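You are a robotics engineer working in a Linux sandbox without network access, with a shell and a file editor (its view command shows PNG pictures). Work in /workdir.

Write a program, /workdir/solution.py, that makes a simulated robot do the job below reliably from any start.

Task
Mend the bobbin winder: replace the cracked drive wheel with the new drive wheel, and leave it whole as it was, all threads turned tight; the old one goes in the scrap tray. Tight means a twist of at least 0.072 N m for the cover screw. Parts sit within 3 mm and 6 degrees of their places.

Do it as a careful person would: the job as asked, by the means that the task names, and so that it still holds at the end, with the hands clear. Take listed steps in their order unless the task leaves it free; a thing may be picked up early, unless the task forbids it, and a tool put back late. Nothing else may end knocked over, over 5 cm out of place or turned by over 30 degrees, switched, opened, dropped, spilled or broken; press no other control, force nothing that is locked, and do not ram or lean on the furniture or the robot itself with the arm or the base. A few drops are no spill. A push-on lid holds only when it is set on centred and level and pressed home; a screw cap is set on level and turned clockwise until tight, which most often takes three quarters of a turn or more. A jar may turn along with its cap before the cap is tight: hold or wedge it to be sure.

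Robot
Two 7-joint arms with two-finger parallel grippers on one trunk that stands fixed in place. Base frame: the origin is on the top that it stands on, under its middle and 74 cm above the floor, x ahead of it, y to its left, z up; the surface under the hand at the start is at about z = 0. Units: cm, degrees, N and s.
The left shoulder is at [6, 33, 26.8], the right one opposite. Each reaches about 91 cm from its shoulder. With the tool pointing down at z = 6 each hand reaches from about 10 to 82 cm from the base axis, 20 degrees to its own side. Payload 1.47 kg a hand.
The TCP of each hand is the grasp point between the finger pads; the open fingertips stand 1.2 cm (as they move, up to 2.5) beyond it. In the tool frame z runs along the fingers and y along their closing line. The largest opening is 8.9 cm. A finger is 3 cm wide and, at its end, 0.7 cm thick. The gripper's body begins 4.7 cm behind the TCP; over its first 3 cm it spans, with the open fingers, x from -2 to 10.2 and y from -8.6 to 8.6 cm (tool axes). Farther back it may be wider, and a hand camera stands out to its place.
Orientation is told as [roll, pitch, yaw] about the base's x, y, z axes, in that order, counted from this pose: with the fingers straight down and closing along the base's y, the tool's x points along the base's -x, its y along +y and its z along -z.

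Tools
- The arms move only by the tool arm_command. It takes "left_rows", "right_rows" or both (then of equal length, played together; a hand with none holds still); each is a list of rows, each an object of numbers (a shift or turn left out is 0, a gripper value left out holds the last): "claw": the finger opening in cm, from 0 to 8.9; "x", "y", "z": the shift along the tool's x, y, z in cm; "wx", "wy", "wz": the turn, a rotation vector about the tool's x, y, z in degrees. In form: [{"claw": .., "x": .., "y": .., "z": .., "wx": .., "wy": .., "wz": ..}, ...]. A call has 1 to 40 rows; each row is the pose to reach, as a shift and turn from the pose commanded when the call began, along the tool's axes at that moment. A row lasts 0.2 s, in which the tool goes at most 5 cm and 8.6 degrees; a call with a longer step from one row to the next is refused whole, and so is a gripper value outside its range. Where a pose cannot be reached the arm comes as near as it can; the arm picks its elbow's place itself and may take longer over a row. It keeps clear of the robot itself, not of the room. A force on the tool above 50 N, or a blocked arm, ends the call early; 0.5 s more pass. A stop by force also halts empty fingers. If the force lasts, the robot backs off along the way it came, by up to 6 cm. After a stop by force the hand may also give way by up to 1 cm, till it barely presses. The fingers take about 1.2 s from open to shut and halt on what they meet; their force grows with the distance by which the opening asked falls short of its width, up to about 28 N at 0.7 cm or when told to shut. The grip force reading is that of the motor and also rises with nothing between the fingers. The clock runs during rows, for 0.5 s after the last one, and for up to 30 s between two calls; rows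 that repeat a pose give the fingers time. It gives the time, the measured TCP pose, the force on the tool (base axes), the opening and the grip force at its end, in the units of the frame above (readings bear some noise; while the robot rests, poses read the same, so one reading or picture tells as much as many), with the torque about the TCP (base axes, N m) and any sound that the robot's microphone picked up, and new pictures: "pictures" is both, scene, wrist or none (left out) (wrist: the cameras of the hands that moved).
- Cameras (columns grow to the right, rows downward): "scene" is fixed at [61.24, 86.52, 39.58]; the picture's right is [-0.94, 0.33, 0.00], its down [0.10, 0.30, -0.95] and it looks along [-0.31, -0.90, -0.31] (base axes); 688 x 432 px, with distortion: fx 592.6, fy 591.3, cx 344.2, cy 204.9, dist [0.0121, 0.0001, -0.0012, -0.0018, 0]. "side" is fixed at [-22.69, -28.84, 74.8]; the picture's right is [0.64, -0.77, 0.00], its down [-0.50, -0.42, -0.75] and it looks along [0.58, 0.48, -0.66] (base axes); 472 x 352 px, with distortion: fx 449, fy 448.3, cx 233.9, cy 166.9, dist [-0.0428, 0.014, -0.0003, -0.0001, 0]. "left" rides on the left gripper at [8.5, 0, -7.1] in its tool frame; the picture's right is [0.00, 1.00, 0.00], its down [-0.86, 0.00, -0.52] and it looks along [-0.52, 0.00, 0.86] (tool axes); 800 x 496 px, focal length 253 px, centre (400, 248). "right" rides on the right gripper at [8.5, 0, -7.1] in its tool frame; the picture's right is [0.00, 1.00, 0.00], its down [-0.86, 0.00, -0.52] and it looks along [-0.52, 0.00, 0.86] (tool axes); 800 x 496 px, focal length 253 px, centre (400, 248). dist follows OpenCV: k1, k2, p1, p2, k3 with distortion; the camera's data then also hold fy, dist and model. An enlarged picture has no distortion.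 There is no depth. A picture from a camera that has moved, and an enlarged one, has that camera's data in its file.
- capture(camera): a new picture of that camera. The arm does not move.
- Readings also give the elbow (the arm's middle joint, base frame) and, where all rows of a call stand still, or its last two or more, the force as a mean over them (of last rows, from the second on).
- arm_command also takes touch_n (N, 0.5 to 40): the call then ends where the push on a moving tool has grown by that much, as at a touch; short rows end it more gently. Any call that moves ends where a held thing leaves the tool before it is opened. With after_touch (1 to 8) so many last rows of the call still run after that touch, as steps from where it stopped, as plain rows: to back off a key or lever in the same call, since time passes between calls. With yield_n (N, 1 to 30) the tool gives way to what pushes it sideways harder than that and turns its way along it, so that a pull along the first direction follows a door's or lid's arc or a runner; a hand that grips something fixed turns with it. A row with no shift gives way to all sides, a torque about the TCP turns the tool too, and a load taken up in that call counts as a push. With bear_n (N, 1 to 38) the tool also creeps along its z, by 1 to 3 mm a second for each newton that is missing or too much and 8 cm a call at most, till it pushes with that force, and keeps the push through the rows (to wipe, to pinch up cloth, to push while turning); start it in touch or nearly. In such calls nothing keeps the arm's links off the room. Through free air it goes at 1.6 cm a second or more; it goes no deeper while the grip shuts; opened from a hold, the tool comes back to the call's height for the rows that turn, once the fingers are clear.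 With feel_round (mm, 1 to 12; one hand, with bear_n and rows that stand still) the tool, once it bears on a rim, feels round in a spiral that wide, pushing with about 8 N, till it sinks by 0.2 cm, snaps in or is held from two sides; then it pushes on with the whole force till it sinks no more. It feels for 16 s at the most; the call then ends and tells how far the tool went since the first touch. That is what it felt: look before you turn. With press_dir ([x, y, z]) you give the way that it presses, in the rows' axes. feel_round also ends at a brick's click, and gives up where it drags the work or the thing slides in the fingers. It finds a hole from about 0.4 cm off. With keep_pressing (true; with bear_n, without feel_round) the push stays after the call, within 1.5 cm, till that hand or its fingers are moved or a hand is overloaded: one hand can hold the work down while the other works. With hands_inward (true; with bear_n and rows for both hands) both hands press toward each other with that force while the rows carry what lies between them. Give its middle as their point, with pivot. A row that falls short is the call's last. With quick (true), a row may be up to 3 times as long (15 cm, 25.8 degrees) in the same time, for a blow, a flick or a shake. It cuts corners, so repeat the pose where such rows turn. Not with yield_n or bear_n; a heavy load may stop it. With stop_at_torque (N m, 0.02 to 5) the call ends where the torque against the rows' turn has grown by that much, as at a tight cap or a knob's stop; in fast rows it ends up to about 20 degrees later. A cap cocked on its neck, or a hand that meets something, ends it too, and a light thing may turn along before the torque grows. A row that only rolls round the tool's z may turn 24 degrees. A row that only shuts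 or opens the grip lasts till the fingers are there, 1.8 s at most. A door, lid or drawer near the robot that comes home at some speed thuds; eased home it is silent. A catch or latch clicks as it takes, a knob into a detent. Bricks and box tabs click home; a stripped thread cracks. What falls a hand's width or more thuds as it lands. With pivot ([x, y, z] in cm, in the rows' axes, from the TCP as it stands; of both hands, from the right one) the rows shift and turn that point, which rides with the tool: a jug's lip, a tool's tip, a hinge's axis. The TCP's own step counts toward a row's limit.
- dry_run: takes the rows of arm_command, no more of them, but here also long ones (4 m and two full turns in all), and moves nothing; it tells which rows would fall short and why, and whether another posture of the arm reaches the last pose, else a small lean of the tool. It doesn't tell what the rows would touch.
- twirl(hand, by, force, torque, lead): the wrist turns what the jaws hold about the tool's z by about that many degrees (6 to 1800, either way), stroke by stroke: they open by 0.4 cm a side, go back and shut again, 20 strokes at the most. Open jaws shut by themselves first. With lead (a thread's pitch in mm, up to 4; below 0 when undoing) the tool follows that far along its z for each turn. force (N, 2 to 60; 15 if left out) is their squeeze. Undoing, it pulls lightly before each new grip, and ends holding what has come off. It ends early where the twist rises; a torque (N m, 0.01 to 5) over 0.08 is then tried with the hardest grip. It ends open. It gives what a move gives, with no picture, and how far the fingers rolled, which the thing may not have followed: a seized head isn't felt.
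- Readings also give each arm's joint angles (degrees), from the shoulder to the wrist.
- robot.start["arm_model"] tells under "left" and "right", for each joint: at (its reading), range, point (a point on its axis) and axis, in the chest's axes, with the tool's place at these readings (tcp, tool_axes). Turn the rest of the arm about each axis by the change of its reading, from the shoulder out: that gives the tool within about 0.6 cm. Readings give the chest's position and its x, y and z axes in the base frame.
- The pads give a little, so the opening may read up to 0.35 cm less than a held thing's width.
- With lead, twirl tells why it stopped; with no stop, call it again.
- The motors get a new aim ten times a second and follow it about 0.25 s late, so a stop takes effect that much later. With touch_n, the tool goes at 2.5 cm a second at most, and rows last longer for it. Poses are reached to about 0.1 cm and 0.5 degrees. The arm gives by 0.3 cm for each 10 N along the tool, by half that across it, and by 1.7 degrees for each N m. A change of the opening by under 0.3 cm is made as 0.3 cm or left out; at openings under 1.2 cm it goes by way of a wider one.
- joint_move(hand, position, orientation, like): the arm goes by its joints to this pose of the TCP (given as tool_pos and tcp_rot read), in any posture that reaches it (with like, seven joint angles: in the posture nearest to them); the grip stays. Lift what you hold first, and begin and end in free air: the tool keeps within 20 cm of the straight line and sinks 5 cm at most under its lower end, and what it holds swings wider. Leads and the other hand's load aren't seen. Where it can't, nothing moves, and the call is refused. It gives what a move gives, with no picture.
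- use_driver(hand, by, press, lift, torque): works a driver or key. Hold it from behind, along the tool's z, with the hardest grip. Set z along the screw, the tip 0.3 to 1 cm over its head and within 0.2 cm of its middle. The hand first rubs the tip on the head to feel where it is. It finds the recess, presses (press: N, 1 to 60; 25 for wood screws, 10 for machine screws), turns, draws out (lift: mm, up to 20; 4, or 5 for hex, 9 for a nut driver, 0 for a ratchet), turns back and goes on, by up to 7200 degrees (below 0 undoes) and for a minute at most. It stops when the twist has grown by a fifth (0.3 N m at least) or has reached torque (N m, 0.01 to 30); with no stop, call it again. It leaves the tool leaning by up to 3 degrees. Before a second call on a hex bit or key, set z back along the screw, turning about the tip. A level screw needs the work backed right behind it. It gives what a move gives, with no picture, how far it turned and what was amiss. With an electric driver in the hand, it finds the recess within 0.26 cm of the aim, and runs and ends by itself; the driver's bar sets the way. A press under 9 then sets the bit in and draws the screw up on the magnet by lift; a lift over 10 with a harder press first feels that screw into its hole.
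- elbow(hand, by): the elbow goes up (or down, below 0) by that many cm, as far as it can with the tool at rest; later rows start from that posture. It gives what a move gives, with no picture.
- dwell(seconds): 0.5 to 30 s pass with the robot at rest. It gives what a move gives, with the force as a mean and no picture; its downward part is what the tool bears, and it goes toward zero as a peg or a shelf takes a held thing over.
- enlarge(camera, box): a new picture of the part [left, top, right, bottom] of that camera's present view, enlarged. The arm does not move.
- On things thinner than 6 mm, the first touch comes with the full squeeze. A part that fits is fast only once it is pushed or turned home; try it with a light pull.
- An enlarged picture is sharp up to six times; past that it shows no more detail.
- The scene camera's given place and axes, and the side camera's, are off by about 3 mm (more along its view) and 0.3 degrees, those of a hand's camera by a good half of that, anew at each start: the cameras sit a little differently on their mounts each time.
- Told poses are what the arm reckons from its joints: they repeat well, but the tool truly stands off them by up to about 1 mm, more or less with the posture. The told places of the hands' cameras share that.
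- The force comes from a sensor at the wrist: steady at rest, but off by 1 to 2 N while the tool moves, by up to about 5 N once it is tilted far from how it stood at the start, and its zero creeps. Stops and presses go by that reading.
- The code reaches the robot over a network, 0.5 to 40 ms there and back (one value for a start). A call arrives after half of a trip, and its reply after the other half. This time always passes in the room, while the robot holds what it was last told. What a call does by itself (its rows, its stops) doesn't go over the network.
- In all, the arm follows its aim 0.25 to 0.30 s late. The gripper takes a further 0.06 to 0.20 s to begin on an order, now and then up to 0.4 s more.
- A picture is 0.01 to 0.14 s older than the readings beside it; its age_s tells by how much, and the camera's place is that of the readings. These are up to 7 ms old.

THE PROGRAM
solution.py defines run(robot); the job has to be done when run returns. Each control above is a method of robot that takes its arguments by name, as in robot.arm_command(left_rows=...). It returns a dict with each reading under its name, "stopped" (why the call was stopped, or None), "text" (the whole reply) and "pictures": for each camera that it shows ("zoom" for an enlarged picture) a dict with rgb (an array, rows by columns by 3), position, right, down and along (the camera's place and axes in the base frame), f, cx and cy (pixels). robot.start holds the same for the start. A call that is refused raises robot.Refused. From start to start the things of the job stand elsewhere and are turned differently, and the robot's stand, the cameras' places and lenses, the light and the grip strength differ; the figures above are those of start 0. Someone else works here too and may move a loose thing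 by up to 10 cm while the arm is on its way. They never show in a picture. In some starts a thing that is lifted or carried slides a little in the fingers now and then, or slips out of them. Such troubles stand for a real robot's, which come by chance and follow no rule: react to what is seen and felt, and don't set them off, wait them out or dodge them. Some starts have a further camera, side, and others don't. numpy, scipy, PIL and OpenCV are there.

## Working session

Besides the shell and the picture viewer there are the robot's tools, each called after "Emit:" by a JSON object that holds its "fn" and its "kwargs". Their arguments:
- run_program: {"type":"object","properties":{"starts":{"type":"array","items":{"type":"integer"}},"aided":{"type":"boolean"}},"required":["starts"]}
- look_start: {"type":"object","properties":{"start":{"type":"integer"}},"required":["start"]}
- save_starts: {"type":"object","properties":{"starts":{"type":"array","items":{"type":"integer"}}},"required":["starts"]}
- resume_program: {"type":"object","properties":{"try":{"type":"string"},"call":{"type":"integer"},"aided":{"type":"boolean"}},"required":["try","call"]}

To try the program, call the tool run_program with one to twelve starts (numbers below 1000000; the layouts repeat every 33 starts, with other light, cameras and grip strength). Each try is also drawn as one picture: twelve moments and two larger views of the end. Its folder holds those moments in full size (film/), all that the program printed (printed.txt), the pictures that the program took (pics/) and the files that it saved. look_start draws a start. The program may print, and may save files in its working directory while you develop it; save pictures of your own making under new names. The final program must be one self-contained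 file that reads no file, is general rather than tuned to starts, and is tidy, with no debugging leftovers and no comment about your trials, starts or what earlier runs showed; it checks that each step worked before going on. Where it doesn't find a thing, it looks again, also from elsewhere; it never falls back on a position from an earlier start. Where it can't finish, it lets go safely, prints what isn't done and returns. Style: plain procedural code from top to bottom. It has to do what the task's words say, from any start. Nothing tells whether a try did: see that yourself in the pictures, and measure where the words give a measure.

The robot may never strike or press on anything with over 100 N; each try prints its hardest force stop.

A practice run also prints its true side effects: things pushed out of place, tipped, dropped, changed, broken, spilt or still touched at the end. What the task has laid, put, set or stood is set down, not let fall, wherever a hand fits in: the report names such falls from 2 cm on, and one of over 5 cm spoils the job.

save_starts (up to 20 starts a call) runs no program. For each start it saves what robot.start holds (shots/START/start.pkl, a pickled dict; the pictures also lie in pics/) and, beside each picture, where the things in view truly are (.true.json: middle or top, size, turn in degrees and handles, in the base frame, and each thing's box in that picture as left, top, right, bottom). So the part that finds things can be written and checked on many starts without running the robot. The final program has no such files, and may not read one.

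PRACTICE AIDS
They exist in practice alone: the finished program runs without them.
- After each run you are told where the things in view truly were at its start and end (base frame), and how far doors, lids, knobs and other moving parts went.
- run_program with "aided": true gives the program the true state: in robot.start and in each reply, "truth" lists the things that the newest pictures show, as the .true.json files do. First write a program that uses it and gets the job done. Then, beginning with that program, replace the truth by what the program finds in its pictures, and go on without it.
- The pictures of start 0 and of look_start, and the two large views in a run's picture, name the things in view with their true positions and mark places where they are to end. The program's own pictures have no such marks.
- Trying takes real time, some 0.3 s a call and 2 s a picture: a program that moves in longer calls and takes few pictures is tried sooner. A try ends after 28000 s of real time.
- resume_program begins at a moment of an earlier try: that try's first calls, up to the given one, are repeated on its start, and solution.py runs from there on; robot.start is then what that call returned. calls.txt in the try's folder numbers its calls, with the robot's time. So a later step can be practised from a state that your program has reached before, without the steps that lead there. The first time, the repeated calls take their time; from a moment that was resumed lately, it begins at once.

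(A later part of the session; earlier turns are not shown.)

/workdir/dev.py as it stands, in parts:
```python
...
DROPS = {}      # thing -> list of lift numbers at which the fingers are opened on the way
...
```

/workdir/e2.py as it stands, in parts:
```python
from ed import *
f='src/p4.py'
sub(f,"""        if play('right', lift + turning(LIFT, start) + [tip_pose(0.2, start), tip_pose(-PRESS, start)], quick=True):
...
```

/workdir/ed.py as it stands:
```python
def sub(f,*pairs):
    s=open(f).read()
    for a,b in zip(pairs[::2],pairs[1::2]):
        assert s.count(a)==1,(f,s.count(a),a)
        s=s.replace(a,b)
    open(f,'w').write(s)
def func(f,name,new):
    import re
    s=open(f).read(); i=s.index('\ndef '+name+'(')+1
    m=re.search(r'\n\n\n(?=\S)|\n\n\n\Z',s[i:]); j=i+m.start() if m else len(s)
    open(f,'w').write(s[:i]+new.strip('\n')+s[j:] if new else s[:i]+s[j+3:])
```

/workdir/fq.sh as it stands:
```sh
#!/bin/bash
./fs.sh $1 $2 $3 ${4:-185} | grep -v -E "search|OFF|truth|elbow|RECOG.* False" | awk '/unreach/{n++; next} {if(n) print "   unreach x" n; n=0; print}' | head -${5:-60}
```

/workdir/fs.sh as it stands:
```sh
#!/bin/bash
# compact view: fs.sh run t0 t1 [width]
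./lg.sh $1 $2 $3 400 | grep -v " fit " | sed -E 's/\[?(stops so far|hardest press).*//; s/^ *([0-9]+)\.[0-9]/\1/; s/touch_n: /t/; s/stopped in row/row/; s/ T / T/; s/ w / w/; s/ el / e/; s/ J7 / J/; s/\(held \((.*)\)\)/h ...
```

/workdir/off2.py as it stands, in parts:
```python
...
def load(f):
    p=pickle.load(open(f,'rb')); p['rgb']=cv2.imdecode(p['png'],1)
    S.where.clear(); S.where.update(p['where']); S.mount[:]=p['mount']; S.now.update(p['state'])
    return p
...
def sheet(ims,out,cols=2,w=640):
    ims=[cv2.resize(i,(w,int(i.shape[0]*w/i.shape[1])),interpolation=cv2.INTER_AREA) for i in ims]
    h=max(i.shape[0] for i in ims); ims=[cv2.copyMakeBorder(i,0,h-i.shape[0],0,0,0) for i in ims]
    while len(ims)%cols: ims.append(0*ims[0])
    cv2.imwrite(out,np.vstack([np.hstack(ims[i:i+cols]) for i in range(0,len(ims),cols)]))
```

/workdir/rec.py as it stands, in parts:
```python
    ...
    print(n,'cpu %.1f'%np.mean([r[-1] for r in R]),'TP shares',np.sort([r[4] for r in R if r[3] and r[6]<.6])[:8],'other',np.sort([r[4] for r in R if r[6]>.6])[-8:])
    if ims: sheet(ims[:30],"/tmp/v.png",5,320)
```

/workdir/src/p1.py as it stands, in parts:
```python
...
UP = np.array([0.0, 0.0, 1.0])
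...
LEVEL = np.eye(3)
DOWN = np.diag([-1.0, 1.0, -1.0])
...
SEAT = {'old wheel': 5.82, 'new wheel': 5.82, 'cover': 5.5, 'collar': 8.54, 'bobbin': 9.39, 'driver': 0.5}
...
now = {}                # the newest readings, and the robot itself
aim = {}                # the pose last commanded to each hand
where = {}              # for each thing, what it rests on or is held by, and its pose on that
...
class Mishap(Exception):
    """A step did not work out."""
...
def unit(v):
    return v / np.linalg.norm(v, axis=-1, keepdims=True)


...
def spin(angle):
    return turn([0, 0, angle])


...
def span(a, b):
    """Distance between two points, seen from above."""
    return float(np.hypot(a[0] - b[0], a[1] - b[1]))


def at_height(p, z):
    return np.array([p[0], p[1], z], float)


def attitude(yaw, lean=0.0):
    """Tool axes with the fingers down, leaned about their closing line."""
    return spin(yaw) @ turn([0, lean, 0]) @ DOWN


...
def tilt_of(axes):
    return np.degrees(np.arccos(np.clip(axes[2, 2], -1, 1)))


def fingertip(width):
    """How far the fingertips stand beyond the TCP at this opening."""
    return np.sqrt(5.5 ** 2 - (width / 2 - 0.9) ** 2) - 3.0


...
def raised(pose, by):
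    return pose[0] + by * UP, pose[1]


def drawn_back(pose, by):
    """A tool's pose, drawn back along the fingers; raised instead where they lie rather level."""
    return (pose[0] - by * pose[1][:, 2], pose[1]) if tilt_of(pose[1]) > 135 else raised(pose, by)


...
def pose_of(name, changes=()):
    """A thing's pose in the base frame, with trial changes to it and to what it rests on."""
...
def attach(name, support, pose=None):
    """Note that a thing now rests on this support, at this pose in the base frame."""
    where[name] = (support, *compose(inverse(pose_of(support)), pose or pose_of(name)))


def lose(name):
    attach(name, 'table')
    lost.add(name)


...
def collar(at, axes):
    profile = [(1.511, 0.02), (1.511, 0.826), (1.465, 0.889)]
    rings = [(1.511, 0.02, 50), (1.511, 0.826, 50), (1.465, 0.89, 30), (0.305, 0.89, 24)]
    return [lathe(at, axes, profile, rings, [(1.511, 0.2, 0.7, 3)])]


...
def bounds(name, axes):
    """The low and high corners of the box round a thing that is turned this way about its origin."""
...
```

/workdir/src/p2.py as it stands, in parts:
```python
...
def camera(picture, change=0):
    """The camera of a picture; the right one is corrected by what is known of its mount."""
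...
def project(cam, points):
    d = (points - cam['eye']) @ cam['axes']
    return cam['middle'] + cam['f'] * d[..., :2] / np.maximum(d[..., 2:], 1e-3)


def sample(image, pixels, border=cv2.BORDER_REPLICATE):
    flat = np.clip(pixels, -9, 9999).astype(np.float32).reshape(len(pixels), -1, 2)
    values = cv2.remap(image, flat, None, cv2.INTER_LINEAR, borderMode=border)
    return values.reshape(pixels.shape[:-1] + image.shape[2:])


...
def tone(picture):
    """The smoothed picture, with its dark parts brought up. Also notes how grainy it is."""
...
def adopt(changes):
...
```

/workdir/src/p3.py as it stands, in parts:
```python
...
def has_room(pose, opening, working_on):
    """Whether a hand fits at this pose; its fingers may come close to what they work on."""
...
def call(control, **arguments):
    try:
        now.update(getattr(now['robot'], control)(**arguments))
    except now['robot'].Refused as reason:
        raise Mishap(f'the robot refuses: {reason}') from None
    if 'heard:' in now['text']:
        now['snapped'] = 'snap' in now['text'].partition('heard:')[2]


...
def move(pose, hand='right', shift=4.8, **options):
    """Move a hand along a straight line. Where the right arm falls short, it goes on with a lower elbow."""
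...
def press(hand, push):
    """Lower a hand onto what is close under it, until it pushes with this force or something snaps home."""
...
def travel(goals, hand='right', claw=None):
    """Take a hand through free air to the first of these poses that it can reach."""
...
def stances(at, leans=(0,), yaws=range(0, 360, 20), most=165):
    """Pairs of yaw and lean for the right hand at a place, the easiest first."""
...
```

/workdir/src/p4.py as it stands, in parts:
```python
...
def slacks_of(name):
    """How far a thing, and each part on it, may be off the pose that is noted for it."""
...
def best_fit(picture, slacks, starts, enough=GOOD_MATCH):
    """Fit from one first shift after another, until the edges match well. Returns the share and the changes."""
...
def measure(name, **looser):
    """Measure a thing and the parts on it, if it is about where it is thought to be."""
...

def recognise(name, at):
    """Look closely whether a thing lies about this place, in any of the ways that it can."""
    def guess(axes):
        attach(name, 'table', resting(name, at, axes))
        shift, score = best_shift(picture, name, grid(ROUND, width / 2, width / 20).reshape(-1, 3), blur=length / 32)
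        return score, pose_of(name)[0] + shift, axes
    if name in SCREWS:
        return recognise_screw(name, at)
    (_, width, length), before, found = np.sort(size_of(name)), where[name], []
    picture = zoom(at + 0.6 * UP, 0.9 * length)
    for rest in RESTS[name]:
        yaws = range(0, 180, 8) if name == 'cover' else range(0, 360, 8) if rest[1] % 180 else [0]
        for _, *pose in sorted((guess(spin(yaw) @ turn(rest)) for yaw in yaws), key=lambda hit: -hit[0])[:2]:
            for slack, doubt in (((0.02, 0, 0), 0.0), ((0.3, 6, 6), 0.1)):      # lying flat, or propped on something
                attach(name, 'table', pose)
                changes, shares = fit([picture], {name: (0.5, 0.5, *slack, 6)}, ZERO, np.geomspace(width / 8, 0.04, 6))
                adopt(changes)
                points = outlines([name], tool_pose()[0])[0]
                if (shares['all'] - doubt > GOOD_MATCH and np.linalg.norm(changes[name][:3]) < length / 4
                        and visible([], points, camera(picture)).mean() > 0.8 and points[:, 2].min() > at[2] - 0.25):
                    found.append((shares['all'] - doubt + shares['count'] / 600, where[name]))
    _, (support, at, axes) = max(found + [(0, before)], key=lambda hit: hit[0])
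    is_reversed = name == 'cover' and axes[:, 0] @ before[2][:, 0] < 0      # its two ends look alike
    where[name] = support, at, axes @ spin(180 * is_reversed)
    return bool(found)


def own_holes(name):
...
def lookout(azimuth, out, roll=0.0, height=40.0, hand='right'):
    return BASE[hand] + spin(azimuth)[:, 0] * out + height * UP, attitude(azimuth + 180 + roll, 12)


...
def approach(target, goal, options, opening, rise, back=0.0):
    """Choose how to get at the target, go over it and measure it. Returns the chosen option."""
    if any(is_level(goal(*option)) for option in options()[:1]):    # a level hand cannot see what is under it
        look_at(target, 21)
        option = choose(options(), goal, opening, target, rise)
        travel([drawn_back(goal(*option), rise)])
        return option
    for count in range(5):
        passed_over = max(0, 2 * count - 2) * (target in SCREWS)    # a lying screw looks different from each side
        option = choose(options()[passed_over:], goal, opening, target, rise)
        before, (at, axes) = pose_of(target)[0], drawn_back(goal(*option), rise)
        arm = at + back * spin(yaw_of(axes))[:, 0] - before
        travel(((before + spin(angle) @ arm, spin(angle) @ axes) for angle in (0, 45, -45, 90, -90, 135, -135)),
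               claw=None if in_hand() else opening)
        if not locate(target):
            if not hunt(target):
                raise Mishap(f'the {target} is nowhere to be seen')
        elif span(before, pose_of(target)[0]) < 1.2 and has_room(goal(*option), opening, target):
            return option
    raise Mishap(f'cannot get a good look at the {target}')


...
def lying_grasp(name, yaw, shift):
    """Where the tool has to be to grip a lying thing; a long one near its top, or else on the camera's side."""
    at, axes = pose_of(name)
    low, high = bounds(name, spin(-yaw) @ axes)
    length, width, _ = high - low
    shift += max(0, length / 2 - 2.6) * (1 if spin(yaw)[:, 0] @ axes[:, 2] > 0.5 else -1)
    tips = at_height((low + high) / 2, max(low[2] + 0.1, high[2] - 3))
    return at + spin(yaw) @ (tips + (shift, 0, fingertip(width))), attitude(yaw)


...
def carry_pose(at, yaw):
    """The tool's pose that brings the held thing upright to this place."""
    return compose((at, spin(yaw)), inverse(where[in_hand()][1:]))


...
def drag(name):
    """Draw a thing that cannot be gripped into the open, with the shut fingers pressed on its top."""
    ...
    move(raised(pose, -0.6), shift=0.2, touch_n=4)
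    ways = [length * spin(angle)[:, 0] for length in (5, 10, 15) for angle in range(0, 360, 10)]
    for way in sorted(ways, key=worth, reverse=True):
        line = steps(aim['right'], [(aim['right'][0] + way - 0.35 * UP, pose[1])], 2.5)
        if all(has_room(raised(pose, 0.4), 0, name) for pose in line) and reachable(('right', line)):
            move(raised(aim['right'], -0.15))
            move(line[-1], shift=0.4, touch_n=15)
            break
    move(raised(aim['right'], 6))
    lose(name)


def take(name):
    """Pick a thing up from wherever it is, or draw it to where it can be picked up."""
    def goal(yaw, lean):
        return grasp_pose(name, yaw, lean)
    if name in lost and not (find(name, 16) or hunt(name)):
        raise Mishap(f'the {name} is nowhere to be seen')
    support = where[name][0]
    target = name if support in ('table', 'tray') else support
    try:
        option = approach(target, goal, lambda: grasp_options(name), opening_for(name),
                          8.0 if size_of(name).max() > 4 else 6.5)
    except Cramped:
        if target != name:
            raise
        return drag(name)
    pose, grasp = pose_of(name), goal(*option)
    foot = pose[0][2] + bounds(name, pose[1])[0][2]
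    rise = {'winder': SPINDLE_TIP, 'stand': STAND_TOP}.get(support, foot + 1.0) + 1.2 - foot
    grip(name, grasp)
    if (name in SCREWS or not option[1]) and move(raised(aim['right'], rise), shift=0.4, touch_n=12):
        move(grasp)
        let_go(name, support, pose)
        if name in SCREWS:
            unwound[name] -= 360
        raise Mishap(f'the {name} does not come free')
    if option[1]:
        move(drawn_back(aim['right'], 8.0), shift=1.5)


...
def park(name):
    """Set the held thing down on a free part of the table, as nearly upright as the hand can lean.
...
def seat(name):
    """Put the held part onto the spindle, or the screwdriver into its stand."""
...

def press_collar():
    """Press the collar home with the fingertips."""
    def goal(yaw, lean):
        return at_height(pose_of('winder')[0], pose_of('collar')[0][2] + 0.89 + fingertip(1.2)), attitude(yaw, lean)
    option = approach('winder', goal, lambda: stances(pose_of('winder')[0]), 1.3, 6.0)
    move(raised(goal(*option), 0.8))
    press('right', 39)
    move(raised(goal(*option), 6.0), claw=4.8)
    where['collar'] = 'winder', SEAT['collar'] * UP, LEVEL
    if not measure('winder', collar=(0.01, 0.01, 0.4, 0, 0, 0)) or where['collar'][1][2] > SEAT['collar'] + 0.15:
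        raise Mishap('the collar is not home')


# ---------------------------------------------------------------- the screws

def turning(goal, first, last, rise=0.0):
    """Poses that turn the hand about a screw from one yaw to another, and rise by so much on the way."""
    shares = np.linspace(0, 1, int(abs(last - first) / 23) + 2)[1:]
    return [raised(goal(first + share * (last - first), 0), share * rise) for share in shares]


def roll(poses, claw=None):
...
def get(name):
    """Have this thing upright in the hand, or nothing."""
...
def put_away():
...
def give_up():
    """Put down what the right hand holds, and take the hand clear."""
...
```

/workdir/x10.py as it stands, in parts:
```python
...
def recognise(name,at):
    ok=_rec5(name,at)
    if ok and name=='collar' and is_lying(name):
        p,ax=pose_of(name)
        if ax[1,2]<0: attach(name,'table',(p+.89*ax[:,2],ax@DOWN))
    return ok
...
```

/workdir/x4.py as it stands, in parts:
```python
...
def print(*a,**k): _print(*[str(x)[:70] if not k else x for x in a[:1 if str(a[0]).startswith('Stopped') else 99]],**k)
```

```bash
cd /workdir; grep -c heard runs/085_start152/log.txt; ./fq.sh 085_start152 150 205 175 170 | grep -E "^(15|16|17|19[6-9]|20)[0-9]* #[0-9]+ r " | cut -c1-170; ls runs/085_start152/*collar.pkl | sed 's/.*\///' | tr '\n' ' '; for r in runs/080_*; do echo -n "$(grep -c snap $r/log.txt)/$(grep -c pop $r/log.txt) "; done
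```

```text
0
151 #43 r 1 [13.6 9.92 14.68] [-0.2 0.0 -102.5] F [-0.6 0.0 0.1] T0.0 w2.95 e56 J2 h[13.57 9.88 12.04] 
153 #45 r 20 {t4} [13.6 9.89 13.61] [-0.2 0.0 -102.5] F [-0.5 -0.3 0.4] T0.0 w2.95 e56 J3 h[13.57 9.85 10.97] row 8 TOUCH 
157 #46 r 4 {bear_n: 9 feel_round: 3} [13.57 9.83 11.09] [-0.2 0.8 -102.6] F [-0.6 0.8 1.3] T0.0 w2.92 e56 J7 h[13.55 9.82 8.45] row 4 it sank and bears again or is held 
158 #47 r 1 [13.57 9.83 11.08] [-0.2 0.7 -102.6] F [-0.6 0.1 0.4] T0.0 w4.85 e56 J7 
159 #48 r 2 [13.56 9.79 16.36] [-0.2 0.8 -102.6] F [-0.4 0.1 0.3] T0.0 w4.85 e56 J-1 
160 #52 r 1 Q [13.53 9.82 17.81] [-0.1 -0.3 -100.1] F [-0.3 -0.1 0.1] T0.0 w1.32 e56 J-4 
162 #54 r 2 [13.5 9.83 12.68] [-0.1 -0.4 -100.0] F [-0.6 -0.2 0.4] T0.01 w1.32 e56 J3 
164 #55 r 9 {t4} [13.58 9.89 11.88] [-0.1 -0.3 -100.1] F [-0.2 0.0 1.3] T0.0 w1.32 e56 J4 row 7 TOUCH 
165 #56 r 6 [13.59 9.91 11.88] [0.0 -0.2 -100.1] F [-1.3 -3.2 10.1] T0.0 w1.32 e56 J4 
167 #57 r 6 [13.59 9.93 11.88] [0.0 -0.3 -100.0] F [-2.1 -8.5 20.9] T0.02 w1.32 e56 J4 
169 #58 r 6 [13.6 9.98 11.87] [0.2 -0.2 -100.0] F [-3.0 -15.2 32.5] T0.0 w1.4 e56 J4 
170 #59 r 3 [13.6 9.98 11.87] [0.2 -0.2 -100.0] F [-3.0 -15.9 34.5] T-0.01 w1.4 e56 J5 
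171 #60 r 2 [13.58 10.08 11.88] [0.2 -0.6 -99.9] F [-0.2 -0.4 1.2] T0.0 w1.32 e56 J5 row 2 the force on the tool passed its limit at 60 N (the readings are from after the
172 #61 r 2 [13.48 9.82 17.83] [0.1 0.4 -100.0] F [-0.4 0.1 0.2] T0.0 w4.85 e56 J-4 
175 #64 r 9 Q [39.8 -20.81 27.92] [-0.3 12.4 -159.9] F [-0.4 -0.4 0.3] T0.01 w4.85 e54 J-11 
177 #73 r 1 Q [39.79 -20.75 27.9] [-0.2 12.4 -159.8] F [-0.2 -0.3 0.2] T0.01 w4.85 e54 J-11 
197 #91 r 1 [13.55 9.78 11.22] [0.1 -0.1 59.4] F [-0.5 0.1 0.4] T0.0 w2.95 e56 J-158 
200 #92 r 16 [13.54 9.76 15.02] [0.1 -0.2 59.3] F [-0.2 0.1 -0.2] T-0.01 w2.95 e56 J-160 h[13.55 9.82 12.36] 
201 #93 r 2 [13.53 9.81 20.95] [0.1 -0.1 59.3] F [-0.2 0.1 -0.5] T0.0 w2.95 e56 J-162 h[13.54 9.86 18.29] 
002_collar.pkl 003_collar.pkl 005_collar.pkl 006_collar.pkl 008_collar.pkl 009_collar.pkl 013_collar.pkl 014_collar.pkl 015_collar.pkl 016_collar.pkl 017_collar.pkl 018_collar.pkl 1/1 1/1 0/1 1/1 0/1 1/1 0/1 1/1 1/1 1/1 1/1 1/1 
```

```bash
cd /workdir
for r in runs/0[4-8]*; do if grep -q "is mended" $r/printed.txt 2>/dev/null && grep -q press_collar $r/log.txt 2>/dev/null; then echo -n "$(grep -c snap $r/log.txt)"; fi; done; echo
cat > t7.py <<'EOF'
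from off2 import *
ims=[]
for f in sorted(glob.glob('runs/085_start152/*collar.pkl'))[-5:]+sorted(glob.glob('runs/084_start152/*collar.pkl'))[-5:]:
    p=load(f); c=S.project(S.camera(p),S.pose_of('collar')[0]+.9*S.UP).astype(int); d=np.linalg.norm(S.camera(p)['eye']-S.pose_of('collar')[0]); h=int(1.8*p['f']/d)
    im=cv2.resize(p['rgb'][c[1]-h:c[1]+h,c[0]-h:c[0]+h,::-1],(260,260),interpolation=cv2.INTER_CUBIC); cv2.putText(im,'%d'%d,(5,20),0,.6,(0,0,255),2); ims.append(im)
sheet(ims,'/tmp/v.png',5,260)
EOF
python3 t7.py
```

```text
11111111111111111111111111111111111111111111111111111111111110
```

View /tmp/v.png

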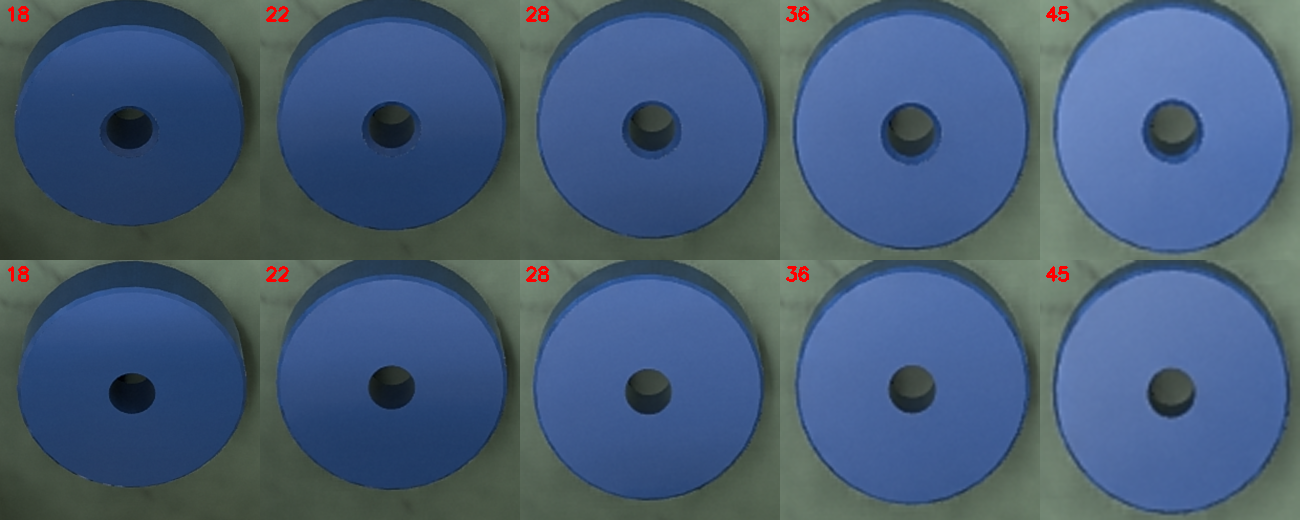

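```bash
cd /workdir && cat > t10.py <<'EOF'
from off2 import *
def stat(p):
    cam=S.camera(p); at,ax=S.pose_of('collar'); up=ax[:,2]@(cam['eye']-at)>0
    a=np.arange(36)*10; ring=np.array([S.spin(x)[:,0] for x in a])@ax.T
    c=at+ax[:,2]*0.89*up
    rs=np.array([.25,.365,.43,.495])
    v=np.log(S.sample(S.tone(p),S.project(cam,c+rs[:,None,None]*ring))[...,2])
    d=np.abs(np.diff(v,axis=0))
    return np.linalg.norm(cam['eye']-at), abs(S.unit(cam['eye']-at)@ax[:,2]), *(100*np.median(d,axis=1))
def prep(f):
    p=load(f)
    if S.where['collar'][0]!='table' or 'body' not in S.where: return
    at,ax=S.pose_of('collar'); rec=f[:-11]+'.rec'
    if os.path.exists(rec):
        S.zoom=lambda *a:p
        if not S.recognise('collar',pickle.load(open(rec,'rb'))[1]): return
    else:
        sh,ch=S.best_fit(p,S.slacks_of('collar'),S.NUDGES)
        if sh<.5: return
        S.adopt(ch)
    return p
if __name__=='__main__':
  for g in ('085_start152','084_start152','080_start152'):
    for f in sorted(glob.glob(f'runs/{g}/*collar.pkl'))[:14]:
        p=prep(f)
        if p: print(f[5:8],f[-14:-11],np.round(stat(p),1),round(S.tilt_of(S.pose_of('collar')[1])),end=' | ')
    print()
  out=[]
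  for f in sorted(glob.glob('runs/0[578]*/*collar.pkl')):
    if '152' in f: continue
    p=prep(f)
    if p: out.append((stat(p),f))
  print(len(out)); 
  for s,f in sorted(out,key=lambda o:o[0][4]-o[0][3])[:8]: print(np.round(s,1),f)
EOF
time python3 t10.py
```

```text
085 002 [15.9  0.   0.8  0.5  0.5] 90 | 085 003 [16.8  0.5 25.2  6.1  0.7] 90 | 085 005 [28.3  1.  32.3 10.4  0.4] 0 | 085 006 [18.4  0.9 40.8 10.4  0.4] 0 | 085 013 [17.3  0.9 39.5 11.4  0.2] 0 | 085 014 [18.3  0.9 37.6  9.5  0.3] 0 | 085 015 [22.8  0.9 36.4 11.9  0.4] 0 | 085 016 [28.5  1.  31.4 11.9  0.5] 0 | 085 017 [36.2  1.  30.7 13.   0.8] 0 | 085 018 [46.   1.  30.5 12.9  1.2] 0 | 
084 002 [15.9  0.   0.7  0.4  0.5] 90 | 084 003 [16.7  0.5 21.6  7.   0.6] 90 | 084 005 [18.9  0.3  8.7  4.1  0.5] 90 | 084 006 [17.1  0.5 24.5  0.5  0.5] 90 | 084 008 [28.4  1.  44.1  0.4  0.2] 0 | 084 009 [18.3  0.9 51.2  0.3  0.3] 0 | 084 016 [17.4  0.9 54.1  0.2  0.2] 0 | 084 017 [18.3  0.9 52.   0.2  0.4] 0 | 084 018 [22.8  0.9 49.   0.4  0.4] 0 | 084 019 [28.5  1.  47.1  0.4  0.2] 0 | 084 020 [36.1  1.  42.7  0.9  0.2] 0 | 084 021 [45.9  1.  42.   1.4  0.2] 0 | 
080 014 [45.8  0.6 50.1  1.1  0.4] 90 | 080 015 [17.   0.   0.9  0.7  0.7] 90 | 080 017 [15.9  0.   0.7  0.6  0.5] 90 | 080 018 [16.8  0.5 25.5  7.3  1. ] 90 | 080 020 [15.6  0.5 18.9  7.4  1.1] 90 | 080 021 [16.7  0.5 15.1  0.6  0.2] 90 | 080 023 [15.6  0.5 17.8  0.4  0.3] 90 | 080 024 [16.8  0.5 21.7  4.8  1.2] 90 | 080 026 [15.7  0.5 19.   8.   1. ] 90 | 080 027 [16.7  0.5 17.2  0.7  0.4] 90 | 080 029 [16.2  0.6 16.4  0.4  0.4] 90 | 080 030 [16.8  0.5 14.4  0.6  0.2] 90 | 080 032 [15.7  0.5 21.   0.4  0.3] 90 | 
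135
[18.5  0.9 55.1 19.5  0.4] runs/050_start78/027_collar.pkl
[17.4  0.9 51.4 19.1  0.6] runs/050_start78/028_collar.pkl
[18.8  1.  35.7 16.8  0.4] runs/050_start80/021_collar.pkl
[38.6  1.  49.3 16.1  0.9] runs/050_start78/026_collar.pkl
[17.4  0.9 61.1 14.7  0.6] runs/050_start80/023_collar.pkl
[18.5  0.9 48.  11.7  0.6] runs/050_start80/022_collar.pkl
[43.6  0.3 20.5  7.8  2.9] runs/050_start80/018_collar.pkl
[18.9  0.4 11.7  5.8  1.6] runs/050_start80/019_collar.pkl
real	0m33.314s
user	0m32.987s
sys	0m0.180s
```

```bash
cd /workdir && cat > e1.py <<'EOF'
from ed import *
f='src/p4.py'
sub(f,"""def recognise(name, at):
""",'''def settle_face(name, picture):
    """Settle which face of the bobbin or the collar is seen: the top, but for a collar with a bevel round its bore."""
    (at, axes), cam, thickness = pose_of(name), camera(picture), bounds(name, LEVEL)[1][2]
    shows_top = (cam['eye'] - at) @ axes[:, 2] > 0
    rings = np.multiply.outer((0.365, 0.43, 0.495), [axes @ spin(angle)[:, 0] for angle in range(0, 360, 10)])
    blue = np.log(sample(tone(picture), project(cam, at + shows_top * thickness * axes[:, 2] + rings))[..., 2])
    inner, outer = np.median(np.abs(np.diff(blue, axis=0)), axis=1)
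    if shows_top == (name == 'collar' and inner > outer + 0.025):
        attach(name, 'table', (at + thickness * axes[:, 2], axes @ DOWN))


def recognise(name, at):
''',"""    where[name] = support, at, axes @ spin(180 * is_reversed)
""","""    where[name] = support, at, axes @ spin(180 * is_reversed)
    if found and name in ('bobbin', 'collar'):
        settle_face(name, picture)
""","""        before, (at, axes) = pose_of(target)[0], drawn_back(goal(*option), rise)
""","""        (before, lie), (at, axes) = pose_of(target), drawn_back(goal(*option), rise)
""","""        elif span(before, pose_of(target)[0]) < 1.2 and has_room(goal(*option), opening, target):
""","""        elif (span(before, pose_of(target)[0]) < 1.2 and tilt_of(lie.T @ pose_of(target)[1]) < 45
              and has_room(goal(*option), opening, target)):
""","""    tips = at_height((low + high) / 2, max(low[2] + 0.1, high[2] - 3))
    return at + spin(yaw) @ (tips + (shift, 0, fingertip(width))), attitude(yaw)
""","""    tips = at + spin(yaw) @ at_height((low + high) / 2 + (shift, 0, 0), max(low[2] + 0.1, high[2] - 3))
    if name == 'collar' and tilt_of(axes) > 165:    # leaning the other way, the hand can then stand it on its edge
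        return tips + 0.4 * UP - attitude(yaw, -20) @ [0.35, 0, fingertip(width)], attitude(yaw, -20)
    return tips + fingertip(width) * UP, attitude(yaw)
""","""    move(raised(aim['right'], 6))
    lose(name)
""","""    move(raised(aim['right'], 6))
""","""            raise
        return drag(name)
""","""            raise
        try:
            return drag(name)
        finally:
            lose(name)
""")
func(f,'press_collar','''
def press_collar():
    """Press the collar home with the fingertips. One that has not snapped is taken off, looked at and put on anew."""
    def goal(yaw, lean):
        return at_height(pose_of('winder')[0], pose_of('collar')[0][2] + 0.89 + fingertip(1.2)), attitude(yaw, lean)
    if now['mishaps'] % 2 and not now['snapped']:
        get('collar')
        park('collar')
        lose('collar')
    if where['collar'][0] != 'winder':
        get('collar')
        seat('collar')
    option = approach('winder', goal, lambda: stances(pose_of('winder')[0]), 1.3, 6.0)
    move(raised(goal(*option), 0.8))
    press('right', 39)
    move(raised(goal(*option), 6.0), claw=4.8)
    where['collar'] = 'winder', SEAT['collar'] * UP, LEVEL
    is_down = measure('winder', collar=(0.01, 0.01, 0.4, 0, 0, 0)) and where['collar'][1][2] < SEAT['collar'] + 0.15
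    if not (is_down and now['snapped']):
        raise Mishap('the collar has not snapped home')
''')
EOF
python3 e1.py; sed -i 's/\[:8\]: print(np.round(s,1),f)/[8:16]: print(np.round(s,1),f)/; s/for g in (.*):/for g in ():/' t10.py; python3 t10.py; grep -n "snapped" src/*.py | cut -c1-140; grep -h -o "heard: [a-z ,;]*" runs/0[5-8]*/log.txt | sort | uniq -c
```

```text
135
[16.5  0.6 18.7  4.8  2.1] runs/058_start95/016_collar.pkl
[17.6  0.5 10.2  3.4  1.8] runs/058_start95/014_collar.pkl
[40.2  0.1  2.6  1.8  0.9] runs/058_start95/013_collar.pkl
[37.6  1.  53.5  0.8  0.2] runs/058_start91/067_collar.pkl
[17.5  0.5 21.7  0.9  0.5] runs/058_start95/017_collar.pkl
[35.8  0.9 56.4  0.5  0.1] runs/079_start122/013_collar.pkl
[18.7  0.9 60.8  0.9  0.6] runs/058_start91/068_collar.pkl
[17.4  0.9 66.9  0.8  0.5] runs/055_start86/012_collar.pkl
src/p3.py:93:        now['snapped'] = 'snap' in now['text'].partition('heard:')[2]
src/p3.py:191:        if missing < 1.5 or now.get('snapped') or move(raised(aim[hand], -min(0.4, 0.025 * missing)), hand, 0.08):
src/p4.py:687:    now['snapped'] = False
src/p4.py:713:    """Press the collar home with the fingertips. One that has not snapped is taken off, looked at and put on anew."""
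src/p4.py:716:    if now['mishaps'] % 2 and not now['snapped']:
src/p4.py:729:    if not (is_down and now['snapped']):
src/p4.py:730:        raise Mishap('the collar has not snapped home')
     79 heard: pop
     37 heard: snap
     31 heard: thud
      4 heard: thud, thud
      1 heard: thud, thud, thud
```

```bash
cd /workdir && cat > e1.py <<'EOF'
from ed import *
sub('src/p3.py',"""    if 'heard:' in now['text']:
        now['snapped'] = 'snap' in now['text'].partition('heard:')[2]
""","""    heard = now['text'].partition('heard:')[2]
    if 'snap' in heard or 'pop' in heard:
        now['snapped'] = heard.rfind('snap') > heard.rfind('pop')
""")
sub('src/p4.py',"for angle in range(0, 360, 10)])\n    blue","for angle in range(0, 360, 3)])\n    blue",
"np.median(np.abs(np.diff(blue, axis=0)), axis=1)","np.median(np.abs(np.diff(blue, axis=0).reshape(2, 12, -1).mean(2)), axis=1)")
sub('t10.py',"a=np.arange(36)*10","a=np.arange(120)*3","d=np.abs(np.diff(v,axis=0))","d=np.abs(np.diff(v,axis=0).reshape(3,12,-1).mean(2))","[8:16]","[6:15]")
EOF
python3 e1.py; python3 t10.py; cat > t7.py <<'EOF'
from t10 import *
for g in ('085_start152','084_start152','080_start152'):
    for f in sorted(glob.glob(f'runs/{g}/*collar.pkl')):
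        p=prep(f)
        if p: s=stat(p); print('%.1f'%(s[3]-s[4]),end=' ')
    print()
EOF
python3 t7.py
```

```text
135
[43.6  0.3 20.9  7.8  2.4] runs/050_start80/018_collar.pkl
[18.9  0.4 10.9  5.7  1.2] runs/050_start80/019_collar.pkl
[16.   0.5 19.3  4.5  1.1] runs/058_start95/016_collar.pkl
[17.2  0.5  9.3  4.   1.1] runs/058_start95/014_collar.pkl
[40.2  0.1  2.4  1.6  0.8] runs/058_start95/013_collar.pkl
[37.6  1.  51.6  0.7  0.1] runs/058_start91/067_collar.pkl
[18.7  0.9 59.7  0.8  0.2] runs/058_start91/068_collar.pkl
[18.6  0.9 64.3  0.6  0.2] runs/075_start106/064_collar.pkl
[35.8  0.9 56.5  0.5  0.1] runs/079_start122/013_collar.pkl
0.0 4.6 10.3 11.1 10.3 10.0 11.5 12.1 12.0 11.4 
-0.0 6.9 3.9 0.2 0.3 0.1 -0.0 -0.2 -0.0 0.2 0.7 1.4 
0.7 -0.0 0.3 6.3 6.8 0.3 0.1 3.7 6.7 0.3 0.1 0.0 0.1 6.1 6.1 0.0 0.1 0.3 0.1 4.8 5.3 0.2 0.2 3.3 5.9 0.1 0.2 5.6 3.6 0.2 0.3 5.9 5.9 0.3 0.1 5.0 6.6 0.1 0.1 0.0 0.1 0.1 0.1 0.2 0.2 5.7 5.8 0.3 0.0 -0.1 0.2 0.4 0.1 5.5 4.8 0.1 0.2 0.1 -0.1 0.1 -0.0 0.2 0.4 0.1 0.1 0.1 0.1 0.4 0.1 0.1 0.0 0.2 0.1 3.3 5.4 0.0 0.1 0.3 0.2 0.4 0.2 0.1 0.2 0.3 -0.0 0.2 0.1 5.3 4.2 0.2 0.1 0.1 -0.1 0.3 0.3 5.7 3.3 0.3 0.1 0.2 0.3 0.2 0.1 5.5 5.2 0.0 0.2 -0.0 0.3 0.4 0.1 0.3 -0.0 5.8 6.4 0.3 0.2 0.2 0.2 0.3 
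```

```bash
cd /workdir && sed -i 's/inner > outer + 0.025/inner > outer + 0.02/' src/p4.py && cat > x1.py <<'EOF'
TRIES=3; DROPS={'bobbin':[1],'collar':[1],'new wheel':[1],'driver':[1]}
def trip(name):
    if not now['mishaps']:
        at = at_height(pose_of('winder')[0], 12.5)
        travel(carry_pose(at, yaw) for yaw, _ in stances(at))
    put_away()
_att = attempt
def attempt(*step):
    try: _att(*step)
    except Mishap as m:
        _print('FAILED', step[0], m); give_up()
def final():
    travel([lookout(0,32),lookout(-35,32)]); t=now['robot'].capture(camera='right').get('truth')+now['robot'].capture(camera='scene').get('truth')
    _print({x['name'][-6:]:x['tilt'] for x in t if x.get('tilt')})
STEPS=STEPS[:4]+[('x','new wheel',trip),('x','driver',trip),('x',None,final)]
_print=print
def print(*a,**k):
    if not ('slipped' in str(a[0]) or a[0]=='  t' or 'mended' in str(a[0])): _print(*a,**k)
EOF
./build.sh dev "$(cat x1.py)"
```

```text
2077 solution.py
```

Emit:
{"fn": "run_program", "kwargs": {"starts": [142,147,121,103,109,96,129,136], "aided": true}}

```text
start 142: the program ran to its end; ended at 439 s after 421 calls; force stops 0; side effects: none; picture: runs/086_start142/film.png
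truly, at the start (base frame, cm): bobbin winder middle [17.1, -19.7, 5.5], turned -49.0 degrees; new drive wheel middle [42.1, -38.2, 1.1], turned -156.0 degrees; wheel cover middle [15.1, -17.5, 6.9], turned -49.0 degrees; bobbin middle [15.1, -17.5, 10.0], turned -49.0 degrees; cover screw middle [12.2, -14.2, 8.0], turned -49.0 degrees; cover screw middle [18.0, -20.8, 8.0], turned -49.0 degrees; bobbin collar middle [15.1, -17.5, 9.0], turned -49.0 degrees; scrap top [24.1, -5.8, 0.4], turned -30.0 degrees; leaflet middle [50.7, 2.9, 13.3], turned -59.0 degrees; cross screwdriver middle [54.9, -30.6, 7.8], turned -40.0 degrees; scrap tray middle [24.1, -5.8, 1.1], turned -30.0 degrees
truly, at the end (base frame, cm): 
{}
t 439.3 cpu 88

start 147: the program ran to its end; ended at 383 s after 423 calls; force stops 0; side effects: none; picture: runs/086_start147/film.png
truly, at the start (base frame, cm): bobbin winder middle [24.1, -23.5, 5.5], turned 11.0 degrees; new drive wheel middle [29.3, -44.9, 1.1], turned 14.0 degrees; wheel cover middle [21.2, -24.1, 6.9], turned 11.0 degrees; bobbin middle [21.2, -24.1, 10.0], turned 11.0 degrees; cover screw middle [16.9, -24.9, 8.0], turned 11.0 degrees; cover screw middle [25.5, -23.2, 8.0], turned 11.0 degrees; bobbin collar middle [21.2, -24.0, 9.0], turned 11.0 degrees; scrap top [9.3, -11.3, 0.4], turned -47.0 degrees; leaflet middle [44.3, 7.7, 13.3], turned -54.0 degrees; cross screwdriver middle [52.9, -29.9, 7.8], turned -38.0 degrees; scrap tray middle [9.3, -11.3, 1.1], turned -47.0 degrees
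truly, at the end (base frame, cm): bobbin winder middle [24.1, -23.5, 5.5], turned 11.0 degrees; new drive wheel middle [36.2, -37.0, 1.1], turned -64.0 degrees; wheel cover middle [21.2, -24.1, 6.9], turned 11.0 degrees; bobbin middle [23.1, -16.2, 0.6], turned 51.0 degrees; cover screw middle [16.9, -24.9, 8.0], turned 11.0 degrees; cover screw middle [25.5, -23.2, 8.0], turned 11.0 degrees; bobbin collar middle [24.2, -8.1, 0.5], turned 82.0 degrees; scrap top [9.3, -11.3, 0.4], turned -47.0 degrees; leaflet middle [44.3, 7.7, 13.3], turned -54.0 degrees
Trying again: the hand cannot get at the bobbin.
FAILED bobbin the hand cannot get at the bobbin
Trying again: the driver is nowhere to be seen.
FAILED driver the driver is nowhere to be seen
{'driver': 90}
t 382.6 cpu 117

start 121: the program ran to its end; ended at 446 s after 499 calls; force stops 0; side effects: none; picture: runs/086_start121/film.png
truly, at the start (base frame, cm): bobbin winder middle [20.1, -17.4, 5.5], turned -63.0 degrees; new drive wheel middle [5.8, -45.8, 1.1], turned 128.0 degrees; wheel cover middle [18.7, -14.7, 6.9], turned -63.0 degrees; bobbin middle [18.7, -14.7, 10.0], turned -63.0 degrees; cover screw middle [16.7, -10.8, 8.0], turned -63.0 degrees; cover screw middle [20.7, -18.7, 8.0], turned -63.0 degrees; bobbin collar middle [18.7, -14.7, 9.0], turned -63.0 degrees; scrap top [18.8, 3.2, 0.4], turned -63.0 degrees; leaflet middle [47.0, -10.6, 13.3], turned -103.0 degrees; cross screwdriver middle [27.5, -44.7, 7.8], turned -84.0 degrees; scrap tray middle [18.8, 3.2, 1.1], turned -63.0 degrees
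truly, at the end (base frame, cm): bobbin winder middle [20.1, -17.4, 5.5], turned -63.0 degrees; new drive wheel middle [31.7, 8.2, 1.1], turned -104.0 degrees; wheel cover middle [18.7, -14.8, 6.9], turned -63.0 degrees; bobbin middle [29.6, -5.7, 0.6], turned 48.0 degrees; cover screw middle [16.7, -10.8, 8.0], turned -63.0 degrees; cover screw middle [20.7, -18.7, 8.0], turned -63.0 degrees; bobbin collar middle [30.7, -12.5, 0.5], turned -108.0 degrees; scrap top [18.8, 3.2, 0.4], turned -63.0 degrees
Trying again: the hand cannot get at the collar.
Trying again: the driver is nowhere to be seen.
FAILED driver the driver is nowhere to be seen
{'bobbin': 180, 'driver': 90}
t 446.0 cpu 109

start 103: the program ran to its end; ended at 464 s after 477 calls; force stops 0; side effects: none; picture: runs/086_start103/film.png
truly, at the start (base frame, cm): bobbin winder middle [26.6, -24.9, 5.5], turned 7.0 degrees; new drive wheel middle [43.4, -45.5, 1.1], turned -72.0 degrees; wheel cover middle [23.6, -25.3, 6.9], turned 7.0 degrees; bobbin middle [23.6, -25.3, 10.0], turned 7.0 degrees; cover screw middle [19.3, -25.9, 8.0], turned 7.0 degrees; cover screw middle [28.0, -24.7, 8.0], turned 7.0 degrees; bobbin collar middle [23.6, -25.3, 9.0], turned 7.0 degrees; scrap top [12.9, -6.0, 0.4], turned -13.0 degrees; leaflet middle [51.4, -1.7, 13.3], turned -37.0 degrees; cross screwdriver middle [57.4, -30.6, 7.8], turned -41.0 degrees; scrap tray middle [12.9, -6.0, 1.1], turned -13.0 degrees
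truly, at the end (base frame, cm): bobbin winder middle [26.6, -24.9, 5.5], turned 7.0 degrees; new drive wheel middle [36.2, -27.9, 7.9], turned -74.0 degrees; wheel cover middle [23.6, -25.3, 6.9], turned 7.0 degrees; bobbin middle [27.8, -9.2, 0.6], turned 3.0 degrees; cover screw middle [19.3, -25.9, 8.0], turned 7.0 degrees; cover screw middle [28.0, -24.7, 8.0], turned 7.0 degrees; bobbin collar middle [32.5, -29.4, 6.0], turned 36.0 degrees; scrap top [12.9, -6.0, 0.4], turned -13.0 degrees; leaflet middle [51.4, -1.7, 13.3], turned -37.0 degrees; cross screwdriver middle [42.0, -12.0, 1.2], turned -101.0 degrees
Trying again: the fingers do not get down round the collar.
FAILED collar the fingers do not get down round the collar
Trying again: cannot get a good look at the new wheel.
FAILED new wheel the hand cannot get at the new wheel
Trying again: cannot get a good look at the driver.
FAILED driver cannot get a good look at the driver
{' wheel': 60, 'driver': 90}
t 464.1 cpu 230

start 109: the program ran to its end; ended at 277 s after 345 calls; force stops 0; side effects: none; picture: runs/086_start109/film.png
truly, at the start (base frame, cm): bobbin winder middle [17.1, -19.7, 5.5], turned -49.0 degrees; new drive wheel middle [42.1, -38.2, 1.1], turned -156.0 degrees; wheel cover middle [15.1, -17.5, 6.9], turned -49.0 degrees; bobbin middle [15.1, -17.5, 10.0], turned -49.0 degrees; cover screw middle [18.0, -20.8, 8.0], turned -49.0 degrees; bobbin collar middle [15.1, -17.5, 9.0], turned -49.0 degrees; scrap top [24.1, -5.8, 0.4], turned -30.0 degrees; leaflet middle [50.7, 2.9, 13.3], turned -59.0 degrees; scrap tray middle [24.1, -5.8, 1.1], turned -30.0 degrees; cross screwdriver middle [54.9, -30.6, 7.8], turned -40.0 degrees
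truly, at the end (base frame, cm): bobbin winder middle [17.1, -19.7, 5.5], turned -49.0 degrees; new drive wheel middle [31.1, -42.4, 1.1], turned -156.0 degrees; wheel cover middle [15.1, -17.5, 6.9], turned -49.0 degrees; bobbin middle [35.1, -16.4, 0.6], turned 151.0 degrees; cover screw middle [12.2, -14.2, 8.0], turned -49.0 degrees; cover screw middle [18.0, -20.8, 8.0], turned -49.0 degrees; bobbin collar middle [33.2, -30.5, 0.5], turned -66.0 degrees; scrap top [24.2, -5.7, 0.4], turned -31.0 degrees; leaflet middle [50.7, 2.9, 13.3], turned -59.0 degrees
Trying again: the fingers did not close on the new wheel.
Trying again: the driver is nowhere to be seen.
FAILED driver the driver is nowhere to be seen
{'bobbin': 180}
t 277.4 cpu 48

start 96: the program ran to its end; ended at 270 s after 367 calls; force stops 0; side effects: none; picture: runs/086_start96/film.png
truly, at the start (base frame, cm): bobbin winder middle [18.7, -0.3, 5.5], turned -48.0 degrees; new drive wheel middle [2.3, -14.5, 1.1], turned -156.0 degrees; wheel cover middle [16.7, 1.9, 6.9], turned -48.0 degrees; bobbin middle [16.7, 1.9, 10.0], turned -48.0 degrees; cover screw middle [13.7, 5.2, 8.0], turned -48.0 degrees; cover screw middle [19.6, -1.4, 8.0], turned -48.0 degrees; bobbin collar middle [16.7, 1.9, 9.0], turned -48.0 degrees; scrap top [26.2, 25.3, 0.4], turned -79.0 degrees; leaflet middle [49.9, 12.7, 13.3], turned -100.0 degrees; cross screwdriver middle [31.4, -19.7, 7.8], turned -85.0 degrees; scrap tray middle [26.2, 25.3, 1.1], turned -79.0 degrees
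truly, at the end (base frame, cm): bobbin winder middle [18.7, -0.3, 5.5], turned -48.0 degrees; new drive wheel middle [23.6, 11.0, 1.1], turned 170.0 degrees; wheel cover middle [16.7, 1.9, 6.9], turned -48.0 degrees; bobbin middle [38.0, 10.6, 0.6], turned -155.0 degrees; cover screw middle [13.7, 5.2, 8.0], turned -48.0 degrees; cover screw middle [19.6, -1.4, 8.0], turned -48.0 degrees; bobbin collar middle [31.8, 2.9, 0.5], turned -43.0 degrees; scrap top [24.8, 34.8, 0.4], turned -110.0 degrees
Trying again: cannot get a good look at the driver.
FAILED driver cannot get a good look at the driver
{}
t 269.9 cpu 51

start 129: the program ran to its end; ended at 386 s after 376 calls; force stops 0; side effects: none; picture: runs/086_start129/film.png
truly, at the start (base frame, cm): bobbin winder middle [18.7, -0.3, 5.5], turned -48.0 degrees; new drive wheel middle [2.3, -14.5, 1.1], turned -156.0 degrees; wheel cover middle [16.7, 1.9, 6.9], turned -48.0 degrees; bobbin middle [16.7, 1.9, 10.0], turned -48.0 degrees; bobbin collar middle [16.7, 1.9, 9.0], turned -48.0 degrees; scrap top [26.2, 25.3, 0.4], turned -79.0 degrees; cross screwdriver middle [31.4, -19.7, 7.8], turned -85.0 degrees; leaflet middle [49.9, 12.7, 13.3], turned -100.0 degrees; scrap tray middle [26.2, 25.3, 1.1], turned -79.0 degrees
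truly, at the end (base frame, cm): 
Trying again: the driver is nowhere to be seen.
FAILED driver the driver is nowhere to be seen
{}
t 386.3 cpu 78

start 136: the program ran to its end; ended at 399 s after 423 calls; force stops 0; side effects: none; picture: runs/086_start136/film.png
truly, at the start (base frame, cm): bobbin winder middle [26.6, -24.9, 5.5], turned 7.0 degrees; new drive wheel middle [43.4, -45.5, 1.1], turned -72.0 degrees; wheel cover middle [23.6, -25.3, 6.9], turned 7.0 degrees; bobbin middle [23.6, -25.3, 10.0], turned 7.0 degrees; cover screw middle [19.3, -25.9, 8.0], turned 7.0 degrees; cover screw middle [28.0, -24.7, 8.0], turned 7.0 degrees; bobbin collar middle [23.6, -25.3, 9.0], turned 7.0 degrees; scrap top [12.9, -6.0, 0.4], turned -13.0 degrees; leaflet middle [51.4, -1.7, 13.3], turned -37.0 degrees; cross screwdriver middle [57.4, -30.6, 7.8], turned -41.0 degrees
truly, at the end (base frame, cm): bobbin winder middle [26.6, -24.9, 5.5], turned 7.0 degrees; new drive wheel middle [43.6, -35.3, 1.1], turned -102.0 degrees; wheel cover middle [23.6, -25.3, 6.9], turned 7.0 degrees; bobbin middle [27.7, -9.4, 0.6], turned 109.0 degrees; cover screw middle [19.3, -25.9, 8.0], turned 7.0 degrees; cover screw middle [28.0, -24.7, 8.0], turned 7.0 degrees; bobbin collar middle [32.7, -39.3, 0.5], turned -43.0 degrees; scrap top [12.9, -6.0, 0.4], turned -13.0 degrees; leaflet middle [51.4, -1.7, 13.3], turned -37.0 degrees; cross screwdriver middle [57.3, -31.0, 7.8], turned -42.0 degrees
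Trying again: the driver is nowhere to be seen.
FAILED driver the driver is nowhere to be seen
{'driver': 3}
t 398.7 cpu 83
```

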